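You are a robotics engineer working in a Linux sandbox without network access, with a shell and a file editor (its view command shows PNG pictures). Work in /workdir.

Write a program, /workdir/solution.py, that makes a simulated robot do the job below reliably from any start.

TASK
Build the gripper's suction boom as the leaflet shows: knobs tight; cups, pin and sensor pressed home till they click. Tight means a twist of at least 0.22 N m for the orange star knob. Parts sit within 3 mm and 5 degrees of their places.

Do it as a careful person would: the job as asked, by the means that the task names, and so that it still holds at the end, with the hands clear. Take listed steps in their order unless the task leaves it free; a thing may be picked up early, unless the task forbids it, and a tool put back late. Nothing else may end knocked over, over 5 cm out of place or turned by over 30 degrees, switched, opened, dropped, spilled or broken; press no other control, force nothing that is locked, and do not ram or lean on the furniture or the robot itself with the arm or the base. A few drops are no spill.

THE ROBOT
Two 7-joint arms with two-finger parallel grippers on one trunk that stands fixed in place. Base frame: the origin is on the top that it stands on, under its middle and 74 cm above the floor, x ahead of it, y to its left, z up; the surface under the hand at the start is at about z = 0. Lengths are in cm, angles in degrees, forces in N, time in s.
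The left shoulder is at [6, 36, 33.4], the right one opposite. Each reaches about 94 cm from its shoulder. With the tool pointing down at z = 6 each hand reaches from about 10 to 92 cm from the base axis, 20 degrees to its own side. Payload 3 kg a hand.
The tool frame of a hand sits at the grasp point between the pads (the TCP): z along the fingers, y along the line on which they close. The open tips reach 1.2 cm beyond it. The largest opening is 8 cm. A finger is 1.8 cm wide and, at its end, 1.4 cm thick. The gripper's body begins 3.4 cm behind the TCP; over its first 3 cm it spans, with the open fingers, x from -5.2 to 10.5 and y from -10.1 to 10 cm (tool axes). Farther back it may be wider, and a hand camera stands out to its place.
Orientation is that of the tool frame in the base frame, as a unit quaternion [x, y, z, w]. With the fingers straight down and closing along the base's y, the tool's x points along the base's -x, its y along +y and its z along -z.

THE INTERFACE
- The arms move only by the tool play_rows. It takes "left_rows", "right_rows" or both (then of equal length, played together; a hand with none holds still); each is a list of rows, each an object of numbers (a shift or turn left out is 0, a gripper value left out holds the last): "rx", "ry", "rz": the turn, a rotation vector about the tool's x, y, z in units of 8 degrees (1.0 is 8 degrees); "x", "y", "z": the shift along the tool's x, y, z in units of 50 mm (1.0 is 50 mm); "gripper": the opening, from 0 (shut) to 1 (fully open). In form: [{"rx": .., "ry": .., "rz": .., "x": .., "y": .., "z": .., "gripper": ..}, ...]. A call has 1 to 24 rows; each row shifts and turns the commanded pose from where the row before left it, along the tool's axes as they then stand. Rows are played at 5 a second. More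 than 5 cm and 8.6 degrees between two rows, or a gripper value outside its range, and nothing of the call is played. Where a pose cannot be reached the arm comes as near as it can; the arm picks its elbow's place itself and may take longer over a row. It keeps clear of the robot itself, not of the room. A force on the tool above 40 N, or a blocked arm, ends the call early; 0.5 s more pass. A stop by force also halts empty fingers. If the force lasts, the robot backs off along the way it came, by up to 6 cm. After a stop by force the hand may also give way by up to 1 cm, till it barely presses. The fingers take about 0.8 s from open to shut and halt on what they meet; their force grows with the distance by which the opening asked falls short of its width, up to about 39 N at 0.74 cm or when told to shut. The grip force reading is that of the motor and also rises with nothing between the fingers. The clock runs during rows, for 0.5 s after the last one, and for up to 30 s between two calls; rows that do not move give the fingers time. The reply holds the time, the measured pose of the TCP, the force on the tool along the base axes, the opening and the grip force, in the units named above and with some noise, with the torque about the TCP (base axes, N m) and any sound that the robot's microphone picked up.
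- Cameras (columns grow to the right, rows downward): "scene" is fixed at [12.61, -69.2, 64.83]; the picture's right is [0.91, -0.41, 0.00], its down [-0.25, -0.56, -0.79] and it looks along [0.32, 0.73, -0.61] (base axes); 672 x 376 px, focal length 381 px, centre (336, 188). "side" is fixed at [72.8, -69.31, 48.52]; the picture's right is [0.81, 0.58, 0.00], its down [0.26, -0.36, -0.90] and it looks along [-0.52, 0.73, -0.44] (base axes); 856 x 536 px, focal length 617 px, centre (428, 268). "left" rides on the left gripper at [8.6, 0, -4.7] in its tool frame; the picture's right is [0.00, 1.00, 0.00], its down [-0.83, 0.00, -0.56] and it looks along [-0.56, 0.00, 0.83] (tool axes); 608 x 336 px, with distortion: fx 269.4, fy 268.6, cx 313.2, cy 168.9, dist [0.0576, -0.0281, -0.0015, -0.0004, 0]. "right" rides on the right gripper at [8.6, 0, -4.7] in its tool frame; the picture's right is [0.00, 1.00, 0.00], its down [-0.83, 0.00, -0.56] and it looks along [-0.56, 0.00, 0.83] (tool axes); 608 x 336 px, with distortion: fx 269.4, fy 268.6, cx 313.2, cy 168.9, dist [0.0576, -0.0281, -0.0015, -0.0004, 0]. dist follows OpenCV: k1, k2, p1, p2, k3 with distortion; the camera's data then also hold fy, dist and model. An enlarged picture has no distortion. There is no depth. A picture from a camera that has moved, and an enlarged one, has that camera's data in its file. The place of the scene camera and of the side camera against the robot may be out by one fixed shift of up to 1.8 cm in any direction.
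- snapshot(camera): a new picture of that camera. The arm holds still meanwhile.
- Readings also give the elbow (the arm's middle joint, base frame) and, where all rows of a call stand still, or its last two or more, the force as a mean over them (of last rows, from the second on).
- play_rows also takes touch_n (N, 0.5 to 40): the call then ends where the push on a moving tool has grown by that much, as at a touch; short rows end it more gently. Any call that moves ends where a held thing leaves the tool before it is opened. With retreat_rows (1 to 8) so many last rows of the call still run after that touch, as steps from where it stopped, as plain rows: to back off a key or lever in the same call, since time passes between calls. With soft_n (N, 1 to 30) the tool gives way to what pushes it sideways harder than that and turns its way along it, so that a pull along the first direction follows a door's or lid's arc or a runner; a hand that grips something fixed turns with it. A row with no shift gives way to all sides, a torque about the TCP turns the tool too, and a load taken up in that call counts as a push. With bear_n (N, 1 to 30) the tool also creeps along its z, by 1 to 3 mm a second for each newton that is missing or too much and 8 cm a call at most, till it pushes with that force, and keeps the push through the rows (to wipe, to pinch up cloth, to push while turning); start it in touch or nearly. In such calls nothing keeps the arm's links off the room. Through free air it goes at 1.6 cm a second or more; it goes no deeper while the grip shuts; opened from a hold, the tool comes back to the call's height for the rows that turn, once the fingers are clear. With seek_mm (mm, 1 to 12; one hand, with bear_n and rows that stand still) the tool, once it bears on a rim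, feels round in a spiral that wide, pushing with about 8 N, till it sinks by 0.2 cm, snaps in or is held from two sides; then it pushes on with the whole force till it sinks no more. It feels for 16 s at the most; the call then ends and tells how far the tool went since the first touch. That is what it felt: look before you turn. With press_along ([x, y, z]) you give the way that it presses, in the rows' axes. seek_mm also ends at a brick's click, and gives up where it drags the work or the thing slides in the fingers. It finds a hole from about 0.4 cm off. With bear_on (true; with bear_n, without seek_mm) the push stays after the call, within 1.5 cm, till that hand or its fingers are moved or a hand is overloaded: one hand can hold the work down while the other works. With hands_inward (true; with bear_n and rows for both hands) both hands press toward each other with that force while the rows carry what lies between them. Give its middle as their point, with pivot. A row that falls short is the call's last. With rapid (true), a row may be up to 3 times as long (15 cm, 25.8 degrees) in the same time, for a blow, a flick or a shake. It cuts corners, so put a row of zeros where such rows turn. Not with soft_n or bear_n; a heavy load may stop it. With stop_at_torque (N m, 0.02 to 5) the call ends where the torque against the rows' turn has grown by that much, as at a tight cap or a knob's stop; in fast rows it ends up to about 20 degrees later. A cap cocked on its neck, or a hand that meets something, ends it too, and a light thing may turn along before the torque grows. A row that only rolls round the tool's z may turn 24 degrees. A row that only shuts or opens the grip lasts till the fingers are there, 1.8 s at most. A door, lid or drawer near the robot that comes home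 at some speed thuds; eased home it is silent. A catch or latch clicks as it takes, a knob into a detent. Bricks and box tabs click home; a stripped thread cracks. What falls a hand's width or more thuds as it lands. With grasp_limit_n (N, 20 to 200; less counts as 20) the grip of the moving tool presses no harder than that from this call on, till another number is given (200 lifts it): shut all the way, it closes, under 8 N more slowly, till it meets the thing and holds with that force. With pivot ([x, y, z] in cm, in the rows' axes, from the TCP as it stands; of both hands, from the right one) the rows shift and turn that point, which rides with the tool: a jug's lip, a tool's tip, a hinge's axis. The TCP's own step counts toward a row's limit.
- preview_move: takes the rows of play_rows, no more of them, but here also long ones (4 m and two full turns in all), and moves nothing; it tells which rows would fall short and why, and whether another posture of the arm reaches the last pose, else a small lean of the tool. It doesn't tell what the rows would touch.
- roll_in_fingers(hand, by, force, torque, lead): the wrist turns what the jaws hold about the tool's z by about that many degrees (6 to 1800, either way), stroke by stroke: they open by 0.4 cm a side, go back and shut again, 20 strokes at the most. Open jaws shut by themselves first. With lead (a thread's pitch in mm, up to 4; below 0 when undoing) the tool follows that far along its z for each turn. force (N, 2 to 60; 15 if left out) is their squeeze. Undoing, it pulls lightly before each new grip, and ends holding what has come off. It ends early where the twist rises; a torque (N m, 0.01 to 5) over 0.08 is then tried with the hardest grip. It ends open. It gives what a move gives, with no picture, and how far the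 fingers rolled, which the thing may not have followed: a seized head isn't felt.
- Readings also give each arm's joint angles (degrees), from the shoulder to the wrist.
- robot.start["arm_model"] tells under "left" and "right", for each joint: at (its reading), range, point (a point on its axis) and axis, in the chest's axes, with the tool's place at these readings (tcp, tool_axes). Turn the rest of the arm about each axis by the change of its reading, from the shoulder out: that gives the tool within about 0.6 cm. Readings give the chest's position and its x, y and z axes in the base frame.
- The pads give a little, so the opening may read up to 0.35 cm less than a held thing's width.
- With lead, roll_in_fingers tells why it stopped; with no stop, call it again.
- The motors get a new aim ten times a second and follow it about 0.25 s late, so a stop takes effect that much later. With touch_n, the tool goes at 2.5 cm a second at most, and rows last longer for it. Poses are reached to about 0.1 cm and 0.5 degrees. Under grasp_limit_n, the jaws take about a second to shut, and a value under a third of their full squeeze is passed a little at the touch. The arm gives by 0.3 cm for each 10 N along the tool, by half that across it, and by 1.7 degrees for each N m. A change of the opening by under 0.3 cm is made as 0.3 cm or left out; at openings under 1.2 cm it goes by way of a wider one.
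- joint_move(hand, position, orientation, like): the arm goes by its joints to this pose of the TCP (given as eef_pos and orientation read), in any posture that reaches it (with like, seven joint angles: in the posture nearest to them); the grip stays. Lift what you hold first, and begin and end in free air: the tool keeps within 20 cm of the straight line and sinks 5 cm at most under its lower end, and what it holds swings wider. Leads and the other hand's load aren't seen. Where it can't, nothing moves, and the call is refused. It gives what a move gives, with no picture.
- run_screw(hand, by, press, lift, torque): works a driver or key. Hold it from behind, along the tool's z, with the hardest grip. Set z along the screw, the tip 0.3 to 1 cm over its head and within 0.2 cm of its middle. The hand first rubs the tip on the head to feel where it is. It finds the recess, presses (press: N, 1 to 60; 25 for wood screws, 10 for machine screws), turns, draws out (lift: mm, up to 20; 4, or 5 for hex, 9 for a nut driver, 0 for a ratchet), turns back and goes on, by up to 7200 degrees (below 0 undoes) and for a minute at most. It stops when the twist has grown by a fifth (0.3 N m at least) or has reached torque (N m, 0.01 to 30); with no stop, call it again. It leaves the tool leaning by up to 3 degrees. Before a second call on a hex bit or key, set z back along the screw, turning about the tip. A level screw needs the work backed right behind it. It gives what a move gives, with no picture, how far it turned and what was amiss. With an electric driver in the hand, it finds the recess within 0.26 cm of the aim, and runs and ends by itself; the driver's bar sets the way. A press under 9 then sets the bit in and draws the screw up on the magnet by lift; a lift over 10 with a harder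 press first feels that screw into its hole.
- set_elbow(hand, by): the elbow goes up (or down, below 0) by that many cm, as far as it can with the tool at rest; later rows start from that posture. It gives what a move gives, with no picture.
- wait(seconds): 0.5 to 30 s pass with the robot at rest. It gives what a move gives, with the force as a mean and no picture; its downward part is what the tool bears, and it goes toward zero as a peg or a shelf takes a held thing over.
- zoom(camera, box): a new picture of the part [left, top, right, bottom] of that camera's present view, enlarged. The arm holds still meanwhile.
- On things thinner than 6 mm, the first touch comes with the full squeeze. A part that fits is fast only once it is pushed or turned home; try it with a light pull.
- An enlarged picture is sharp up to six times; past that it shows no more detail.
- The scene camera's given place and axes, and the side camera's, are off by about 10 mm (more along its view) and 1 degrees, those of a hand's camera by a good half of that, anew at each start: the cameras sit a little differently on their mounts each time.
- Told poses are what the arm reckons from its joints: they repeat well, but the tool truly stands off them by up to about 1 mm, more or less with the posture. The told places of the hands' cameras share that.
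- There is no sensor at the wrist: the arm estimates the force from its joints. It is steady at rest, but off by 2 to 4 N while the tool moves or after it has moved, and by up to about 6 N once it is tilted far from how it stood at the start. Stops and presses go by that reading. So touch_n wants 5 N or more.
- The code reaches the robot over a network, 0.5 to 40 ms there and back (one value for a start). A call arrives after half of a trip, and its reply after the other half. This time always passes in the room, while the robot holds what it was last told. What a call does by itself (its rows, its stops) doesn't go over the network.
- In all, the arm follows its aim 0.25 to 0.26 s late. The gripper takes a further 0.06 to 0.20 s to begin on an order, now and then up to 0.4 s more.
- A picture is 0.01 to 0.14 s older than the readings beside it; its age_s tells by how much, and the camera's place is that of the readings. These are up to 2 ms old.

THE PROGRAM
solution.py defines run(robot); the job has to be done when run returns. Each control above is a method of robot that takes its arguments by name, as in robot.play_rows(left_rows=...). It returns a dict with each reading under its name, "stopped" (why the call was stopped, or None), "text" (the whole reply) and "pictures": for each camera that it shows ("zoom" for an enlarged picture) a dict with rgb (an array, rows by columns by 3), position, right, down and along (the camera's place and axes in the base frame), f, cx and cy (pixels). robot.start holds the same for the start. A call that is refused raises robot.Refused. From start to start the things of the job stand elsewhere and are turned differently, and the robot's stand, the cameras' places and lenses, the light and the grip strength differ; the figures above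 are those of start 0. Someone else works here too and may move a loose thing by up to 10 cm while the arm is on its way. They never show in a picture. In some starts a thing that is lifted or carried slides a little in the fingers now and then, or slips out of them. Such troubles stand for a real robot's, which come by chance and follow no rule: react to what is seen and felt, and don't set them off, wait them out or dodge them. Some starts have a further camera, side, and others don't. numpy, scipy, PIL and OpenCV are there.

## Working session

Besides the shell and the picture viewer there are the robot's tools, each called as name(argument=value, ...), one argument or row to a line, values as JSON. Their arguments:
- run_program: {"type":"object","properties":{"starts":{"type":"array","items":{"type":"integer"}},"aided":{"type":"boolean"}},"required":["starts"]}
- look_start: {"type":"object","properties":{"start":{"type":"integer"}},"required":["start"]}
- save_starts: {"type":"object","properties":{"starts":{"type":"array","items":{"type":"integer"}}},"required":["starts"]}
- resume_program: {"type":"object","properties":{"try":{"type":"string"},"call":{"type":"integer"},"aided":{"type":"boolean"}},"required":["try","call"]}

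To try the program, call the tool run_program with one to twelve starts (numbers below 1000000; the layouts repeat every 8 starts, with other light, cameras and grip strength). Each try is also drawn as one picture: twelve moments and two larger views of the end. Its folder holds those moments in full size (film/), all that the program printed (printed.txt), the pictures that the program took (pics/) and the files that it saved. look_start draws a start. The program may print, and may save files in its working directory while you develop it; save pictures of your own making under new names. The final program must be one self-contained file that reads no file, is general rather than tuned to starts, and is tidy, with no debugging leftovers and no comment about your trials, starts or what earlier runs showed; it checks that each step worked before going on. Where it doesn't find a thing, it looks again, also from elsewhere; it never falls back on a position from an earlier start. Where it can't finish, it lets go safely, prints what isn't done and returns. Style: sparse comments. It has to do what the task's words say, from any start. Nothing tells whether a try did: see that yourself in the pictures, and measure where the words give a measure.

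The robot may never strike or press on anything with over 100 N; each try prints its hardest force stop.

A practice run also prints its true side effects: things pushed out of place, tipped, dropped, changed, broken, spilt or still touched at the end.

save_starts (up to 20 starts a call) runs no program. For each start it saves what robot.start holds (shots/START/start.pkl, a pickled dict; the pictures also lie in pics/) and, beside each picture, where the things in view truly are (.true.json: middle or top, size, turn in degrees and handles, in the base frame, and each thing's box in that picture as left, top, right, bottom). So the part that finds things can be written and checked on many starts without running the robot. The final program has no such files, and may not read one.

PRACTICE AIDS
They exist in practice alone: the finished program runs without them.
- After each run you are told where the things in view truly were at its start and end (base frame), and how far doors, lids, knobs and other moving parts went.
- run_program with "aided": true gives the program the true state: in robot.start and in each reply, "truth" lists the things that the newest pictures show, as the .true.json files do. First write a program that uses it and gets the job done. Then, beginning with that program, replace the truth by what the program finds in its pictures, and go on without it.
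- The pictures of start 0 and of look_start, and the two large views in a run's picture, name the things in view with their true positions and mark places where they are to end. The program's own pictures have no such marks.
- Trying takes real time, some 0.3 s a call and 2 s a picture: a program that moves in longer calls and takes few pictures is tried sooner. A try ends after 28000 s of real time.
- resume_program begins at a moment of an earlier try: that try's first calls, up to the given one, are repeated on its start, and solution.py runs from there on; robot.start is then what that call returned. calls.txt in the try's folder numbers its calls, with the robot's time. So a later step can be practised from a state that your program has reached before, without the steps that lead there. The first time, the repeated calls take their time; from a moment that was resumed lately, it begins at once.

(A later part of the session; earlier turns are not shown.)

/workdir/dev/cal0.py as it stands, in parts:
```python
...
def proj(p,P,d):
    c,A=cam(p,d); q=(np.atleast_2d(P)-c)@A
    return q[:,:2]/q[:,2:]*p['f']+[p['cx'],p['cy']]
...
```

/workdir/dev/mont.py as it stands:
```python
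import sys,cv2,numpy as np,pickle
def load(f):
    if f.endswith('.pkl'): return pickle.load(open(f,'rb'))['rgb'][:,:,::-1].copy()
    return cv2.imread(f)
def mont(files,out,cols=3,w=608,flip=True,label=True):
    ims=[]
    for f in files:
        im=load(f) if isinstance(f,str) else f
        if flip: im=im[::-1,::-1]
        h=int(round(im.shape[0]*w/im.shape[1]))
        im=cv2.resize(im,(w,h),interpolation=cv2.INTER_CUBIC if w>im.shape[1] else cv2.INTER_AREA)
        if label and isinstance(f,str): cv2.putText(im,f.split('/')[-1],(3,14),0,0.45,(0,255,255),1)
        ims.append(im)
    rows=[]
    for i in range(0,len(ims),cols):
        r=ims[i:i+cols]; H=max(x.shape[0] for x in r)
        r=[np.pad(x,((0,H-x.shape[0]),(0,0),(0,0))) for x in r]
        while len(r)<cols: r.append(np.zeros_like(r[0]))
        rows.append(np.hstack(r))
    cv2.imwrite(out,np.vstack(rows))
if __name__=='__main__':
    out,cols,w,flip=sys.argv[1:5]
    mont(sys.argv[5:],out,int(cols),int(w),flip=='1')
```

View /workdir/tmp/a.png

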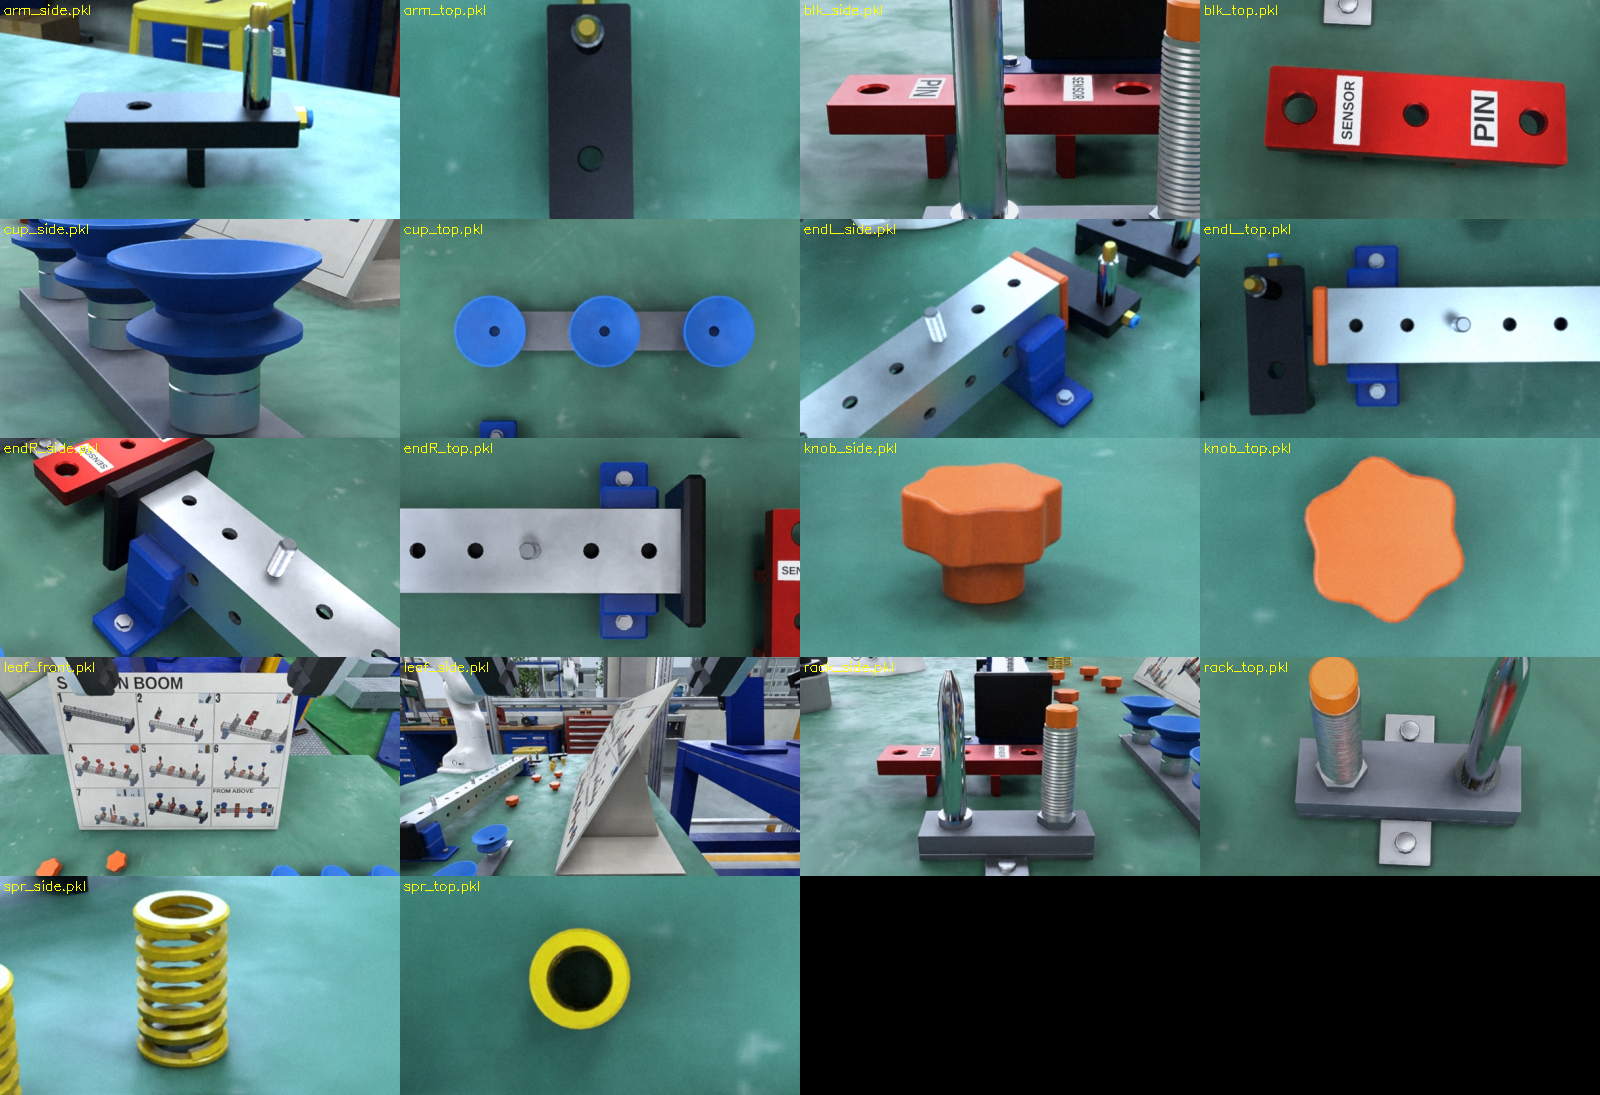

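```bash
cd /workdir; python dev/mont.py tmp/a.png 4 400 0 runs/007_start0/a[0-6].pkl runs/008_start0/k*.pkl runs/011_start0/a*.pkl runs/012_start0/a*.pkl; python - <<'E'
import pickle,glob,numpy as np
from scipy.spatial.transform import Rotation as Rot
np.set_printoptions(precision=4,suppress=True,linewidth=160)
for f in sorted(glob.glob('runs/007_start0/a*.pkl')+glob.glob('runs/011_start0/a*.pkl')):
    p=pickle.load(open(f,'rb'))
    if p.get('hand') in('left','right'):
        h=p['hand'];R=Rot.from_quat(p['last'][h+'_orientation']).as_matrix()
        print(f,h,R.T@(p['position']-p['last'][h+'_eef_pos']),R.T@p['along'],R.T@p['right'],p['f'],p['cx'],p['cy'],p['rgb'].shape)
E
```

```text
runs/007_start0/a0.pkl left [ 8.6239 -0.0087 -4.6324] [-0.5638 -0.0011  0.8259] [0.0002 0.9999 0.0015] 270.3 311.6 166.5 (333, 608, 3)
runs/007_start0/a1.pkl left [ 8.6287 -0.0148 -4.6191] [-0.5628 -0.0007  0.8266] [-0.0004  1.      0.0005] 270.3 311.6 166.5 (333, 608, 3)
runs/007_start0/a2.pkl left [ 8.6287 -0.0148 -4.6191] [-0.5628 -0.0012  0.8266] [-0.0007  1.      0.001 ] 270.3 311.6 166.5 (333, 608, 3)
runs/007_start0/a3.pkl left [ 8.6392 -0.0253 -4.6321] [-0.5636  0.0007  0.8262] [ 0.0004  1.     -0.0006] 270.3 311.6 166.5 (333, 608, 3)
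runs/007_start0/a4.pkl left [ 8.6293 -0.0178 -4.6227] [-0.5635 -0.0001  0.8262] [0.0003 1.     0.0004] 270.3 311.6 166.5 (333, 608, 3)
runs/007_start0/a7.pkl left [ 8.6315 -0.0074 -4.6433] [-0.5628 -0.0016  0.8265] [-0.0014  1.0001  0.001 ] 270.3 311.6 166.5 (333, 608, 3)
runs/007_start0/a8.pkl left [ 8.6193 -0.0107 -4.6428] [-0.5632 -0.0005  0.8264] [-0.0009  1.     -0.0002] 270.3 311.6 166.5 (333, 608, 3)
runs/011_start0/a0.pkl left [ 8.5714 -0.0353 -4.6586] [-0.5627  0.0008  0.8266] [-0.0007  1.     -0.0016] 487.0 309.3 34.2 (333, 608, 3)
runs/011_start0/a1.pkl right [ 8.5302 -0.0034 -4.6762] [-0.5616 -0.0008  0.8275] [-0.0009  1.      0.0003] 383.4 308.0 97.7 (333, 608, 3)
runs/011_start0/a2.pkl right [ 8.5812  0.0879 -4.6645] [-0.5624 -0.0003  0.827 ] [-0.0008  1.     -0.0001] 383.4 308.0 97.7 (333, 608, 3)
runs/011_start0/a4.pkl right [ 8.5516 -0.0444 -4.6617] [-0.5626 -0.0018  0.8268] [-0.0023  1.      0.0006] 270.3 311.6 166.5 (333, 608, 3)
```

View /workdir/tmp/a.png

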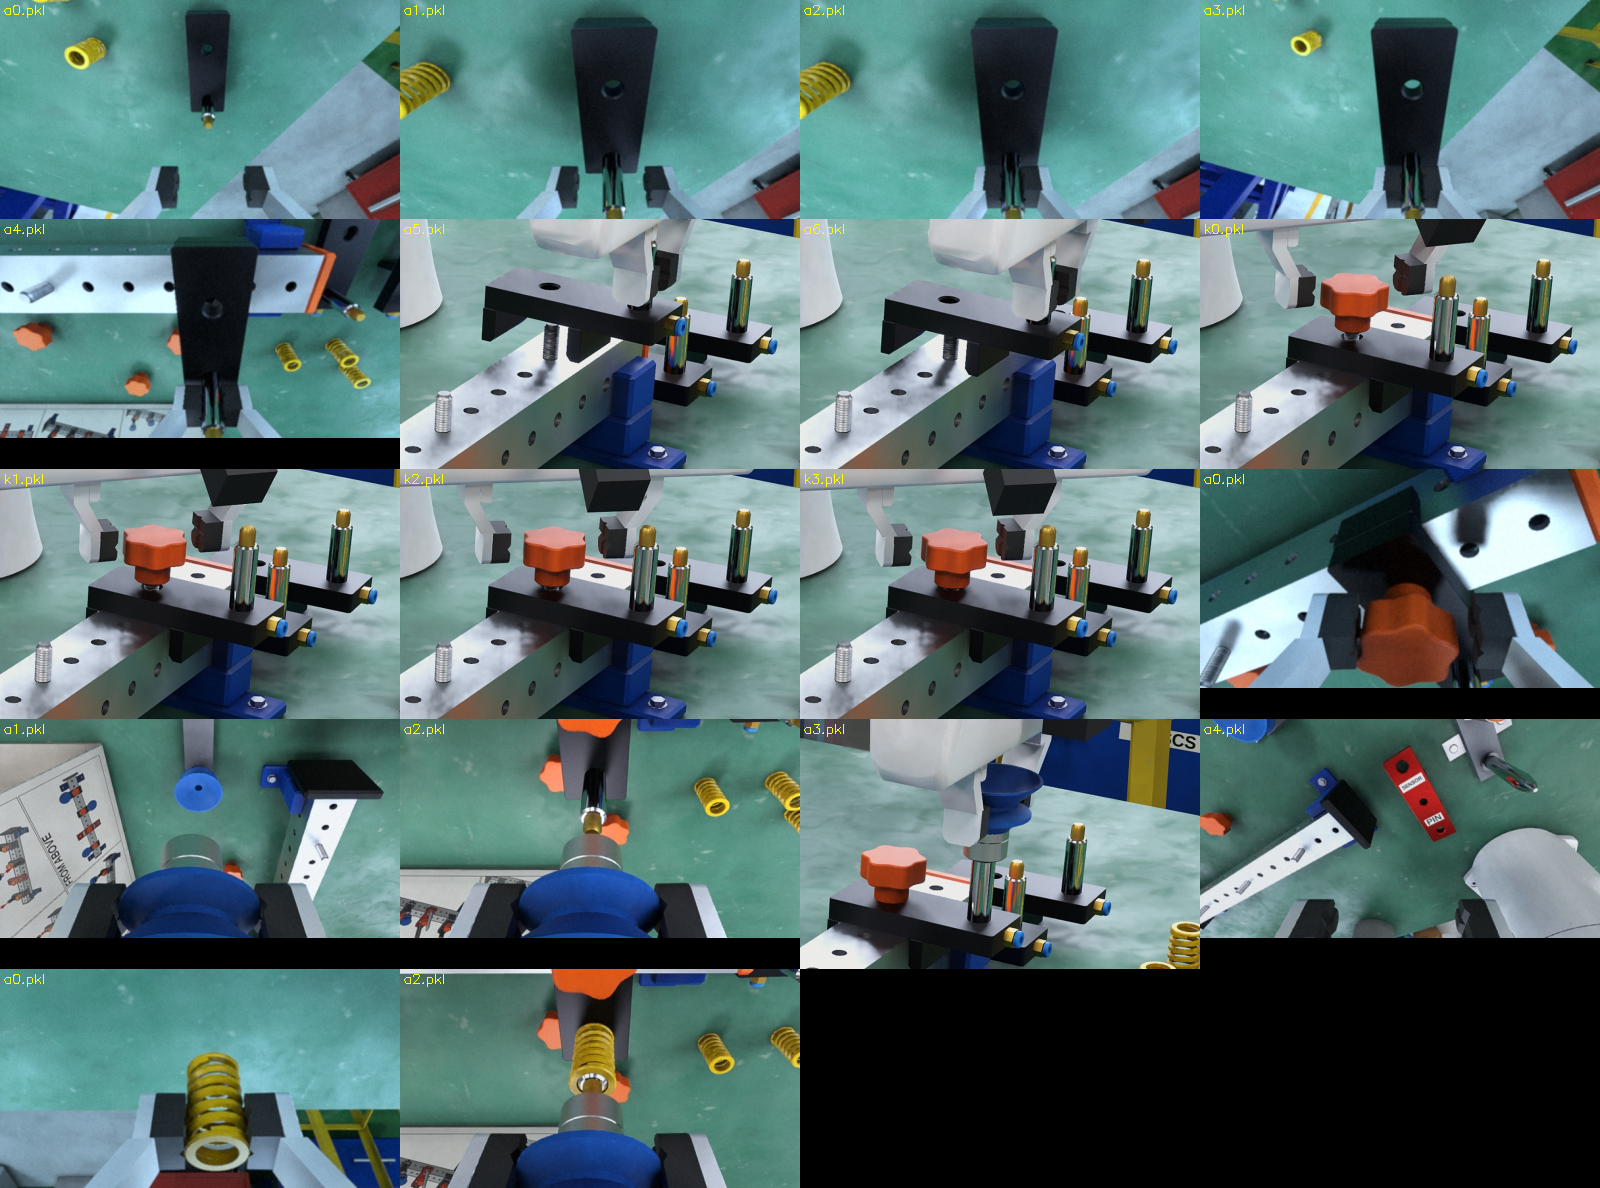

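```bash
cd /workdir; python - <<'E'
import pickle,glob,numpy as np,sys
sys.path.insert(0,'dev')
from scipy.spatial.transform import Rotation as Rot
np.set_printoptions(precision=3,suppress=True,linewidth=160)
for s in range(0,16,2):
    S=pickle.load(open(f'shots/{s}/start.pkl','rb'))
    o=[]
    for h in('left','right'):
        p=S['pictures'][h];R=Rot.from_quat(S[h+'_orientation']).as_matrix()
        o+=[R.T@(p['position']-S[h+'_eef_pos']),R.T@p['along'],p['f']]
    print(s,*o,S['left_eef_pos'],S['right_eef_pos'],S['chest position'],S['arm_model']['left']['point'][0])
for f in sorted(glob.glob('runs/005_start0/hand*.pkl')):
    p=pickle.load(open(f,'rb')); print(f,p['hand'],p['last']['left_eef_pos'],p['last']['left_orientation'],p['last']['right_eef_pos'],p['last']['right_orientation'],p['position'])
E
python dev/mont.py tmp/a.png 3 540 1 runs/005_start0/hand_left*.pkl runs/005_start0/hand_right_0.pkl
```

```text
0 [ 8.63 -0.03 -4.66] [-0.563  0.     0.827] 269.4 [ 8.57  0.07 -4.65] [-0.563 -0.     0.827] 269.4 [45.28, 26.29, 37.46] [61.86, -22.97, 35.53] [-0.0, 0.01, 33.41] [6.0, 36.0, 0.0]
2 [ 8.58  0.05 -4.64] [-0.563 -0.001  0.827] 269.4 [ 8.509 -0.027 -4.693] [-0.563 -0.001  0.826] 269.4 [51.94, 20.89, 27.53] [53.84, -16.52, 29.94] [-0.01, 0.0, 33.41] [6.0, 36.0, 0.0]
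4 [ 8.63 -0.02 -4.62] [-0.562 -0.001  0.827] 269.4 [ 8.6   0.08 -4.66] [-0.562 -0.002  0.827] 269.4 [49.41, 26.42, 32.67] [66.26, -20.77, 35.39] [0.0, -0.02, 33.38] [6.0, 36.0, 0.0]
6 [ 8.63  0.01 -4.64] [-0.561  0.     0.828] 269.4 [ 8.55  0.06 -4.68] [-0.561  0.001  0.828] 269.4 [60.86, 17.8, 33.7] [56.06, -30.62, 28.31] [0.0, 0.01, 33.4] [6.0, 36.0, 0.0]
8 [ 8.561 -0.085 -4.654] [-0.561 -0.     0.827] 269.4 [ 8.631  0.03  -4.687] [-0.561 -0.001  0.828] 269.4 [50.1, 28.57, 29.29] [56.23, -20.56, 31.13] [0.01, 0.02, 33.4] [6.0, 36.0, 0.0]
10 [ 8.65  -0.017 -4.64 ] [-0.562  0.001  0.827] 269.4 [ 8.549  0.06  -4.643] [-0.562 -0.001  0.827] 269.4 [51.47, 24.86, 30.74] [58.09, -22.01, 35.0] [0.0, -0.01, 33.4] [6.0, 36.0, 0.0]
12 [ 8.58 -0.04 -4.67] [-0.563  0.001  0.827] 269.4 [ 8.629 -0.05  -4.663] [-0.564  0.001  0.826] 269.4 [53.27, 40.61, 29.42] [66.72, -13.44, 28.1] [0.01, 0.01, 33.41] [6.0, 36.0, 0.0]
14 [ 8.62 -0.03 -4.68] [-0.562  0.     0.827] 269.4 [ 8.57  0.07 -4.66] [-0.562 -0.001  0.827] 269.4 [58.36, 13.22, 33.5] [54.53, -34.91, 31.46] [0.02, -0.01, 33.4] [6.0, 36.0, 0.0]
runs/005_start0/hand_left_0.pkl right [41.94, 16.97, 21.97] [-0.001, 1.0, -0.002, 0.0] [41.99, -6.86, 15.95] [0.624, -0.624, -0.335, -0.331] [ 41.99 -15.52  11.41]
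runs/005_start0/hand_left_0b.pkl right [41.94, 16.97, 21.97] [-0.001, 1.0, -0.002, 0.0] [41.99, -6.86, 15.95] [0.624, -0.624, -0.335, -0.331] [ 41.99 -15.52  11.41]
runs/005_start0/hand_left_1.pkl right [42.0, 16.96, 21.93] [0.709, -0.705, 0.001, 0.002] [41.99, -6.89, 15.96] [-0.623, 0.624, 0.334, 0.332] [ 41.98 -15.54  11.43]
runs/005_start0/hand_left_1b.pkl right [42.0, 16.96, 21.93] [0.709, -0.705, 0.001, 0.002] [41.99, -6.89, 15.96] [-0.623, 0.624, 0.334, 0.332] [ 41.98 -15.54  11.43]
runs/005_start0/hand_left_2b.pkl right [42.0, 16.96, 21.92] [0.709, -0.705, 0.001, 0.002] [41.99, -6.89, 15.96] [-0.623, 0.624, 0.334, 0.332] [ 41.98 -15.55  11.43]
runs/005_start0/hand_right_0.pkl left [41.99, 7.03, 15.94] [0.622, 0.624, -0.333, 0.335] [41.93, -16.9, 21.93] [-0.002, 1.0, 0.002, -0.001] [41.94 15.69 11.34]
runs/005_start0/hand_right_0b.pkl left [41.99, 7.03, 15.94] [0.622, 0.624, -0.333, 0.335] [41.93, -16.9, 21.93] [-0.002, 1.0, 0.002, -0.001] [41.94 15.69 11.34]
runs/005_start0/hand_right_1.pkl left [41.99, 7.03, 15.94] [0.622, 0.624, -0.334, 0.334] [42.0, -16.96, 21.93] [0.708, 0.706, 0.001, 0.001] [41.93 15.68 11.34]
runs/005_start0/hand_right_1b.pkl left [41.99, 7.03, 15.94] [0.622, 0.624, -0.334, 0.334] [42.0, -16.96, 21.93] [0.708, 0.706, 0.001, 0.001] [41.93 15.68 11.34]
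runs/005_start0/hand_right_2b.pkl left [41.99, 7.03, 15.94] [0.622, 0.624, -0.334, 0.334] [42.0, -16.96, 21.92] [0.708, 0.706, 0.001, 0.001] [41.93 15.68 11.34]
```

View /workdir/tmp/a.png

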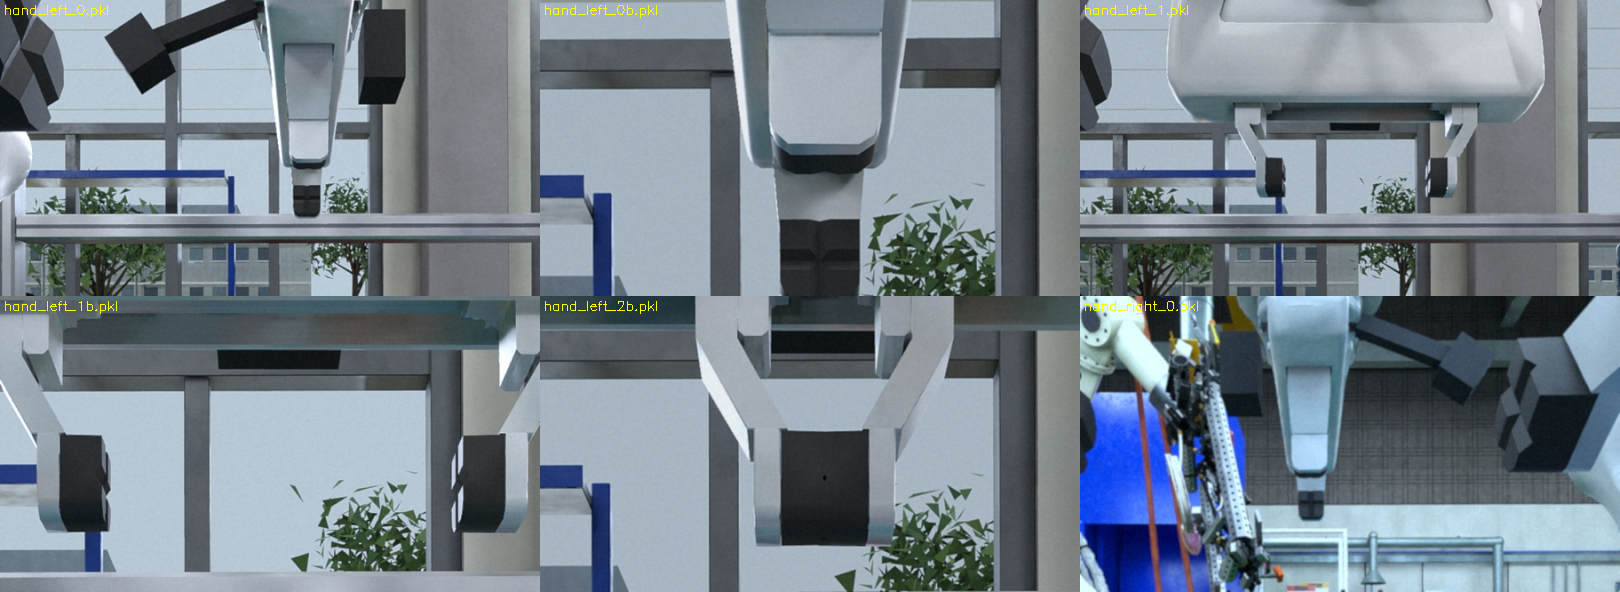

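```bash
cd /workdir; python - <<'E'
import pickle,glob,numpy as np,sys
from scipy.spatial.transform import Rotation as Rot
np.set_printoptions(precision=3,suppress=True,linewidth=160)
for h in('left','right'):
    A=[];b=[];fs=[]
    for f in sorted(glob.glob('runs/00[5-8]_start0/*.pkl')+glob.glob('runs/01[12]_start0/*.pkl')):
        p=pickle.load(open(f,'rb'))
        if p.get('hand')!=h: continue
        C=np.c_[p['right'],p['down'],p['along']]
        A.append(np.c_[C,np.eye(3)]); b.append(p['position']-p['last'][h+'_eef_pos']); fs.append(f)
    x=np.linalg.lstsq(np.vstack(A),np.hstack(b),rcond=None)[0]
    CAM_AX = np.array([[0, 1., 0], [-0.8266, 0, -0.5627], [-0.5627, 0, 0.8266]]).T
    print(h,len(A),CAM_AX@x[:3],x[3:])
    r=(np.hstack(b)-np.vstack(A)@x).reshape(-1,3); print(r.std(0),np.abs(r).max(0))
E
```

```text
left 35 [ 8.577  0.    -4.732] [-0.04  -0.036 -0.094]
[0.015 0.015 0.019] [0.035 0.039 0.049]
right 30 [ 8.583  0.    -4.715] [ 0.     0.055 -0.045]
[0.015 0.015 0.015] [0.032 0.028 0.027]
```

```bash
cd /workdir; cat > dev/m1.py <<'E'
import sys; sys.path.insert(0,'dev')
from cal0 import *
X=np.load('tmp/D0.npy'); DD={'left':X[:6],'right':X[6:12]}
p=pickle.load(open('runs/006_start0/leaf_front.pkl','rb')); d=DD[p['hand']]
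uv=np.array([(188,71),(489,71),(152,309),(537,308)],float)
def pts(x):
    cx,cy,yaw,w,h,t,z0=x
    a=np.array([np.cos(yaw),np.sin(yaw),0]); b=np.array([-a[1],a[0],0]); up=a*np.sin(t)+[0,0,np.cos(t)]
    o=np.array([cx,cy,z0])
    return np.array([o-b*w/2,o+b*w/2,o-b*w/2+up*h,o+b*w/2+up*h])
s=least_squares(lambda x:(proj(p,pts(np.r_[x,0.3]),d)-uv).ravel(),[53,8,0,36,30,.5]); print(s.x,np.degrees(s.x[5]),s.fun, pts(np.r_[s.x,.3]))
ims=[]
for f in('leaf_front','leaf_side'):
    q=pickle.load(open(f'runs/006_start0/{f}.pkl','rb')); im=cv2.resize(q['rgb'][:,:,::-1],None,fx=1.3,fy=1.3)
    for u in proj(q,pts(np.r_[s.x,.3]),DD[q['hand']]): cv2.circle(im,tuple((u*1.3).astype(int).tolist()),4,(0,0,255),1)
    ims.append(im[::-1,::-1])
cv2.imwrite('tmp/a.png',np.hstack(ims))
E
python dev/m1.py
```

```text
[53.759 -1.038 -0.001 42.111 30.051  0.527] 30.17296734419954 [-0.582  0.113 -0.414 -0.113  0.46  -1.144  0.32   1.137] [[ 53.742 -22.094   0.3  ]
 [ 53.775  20.018   0.3  ]
 [ 68.846 -22.106  26.28 ]
 [ 68.879  20.006  26.28 ]]
```

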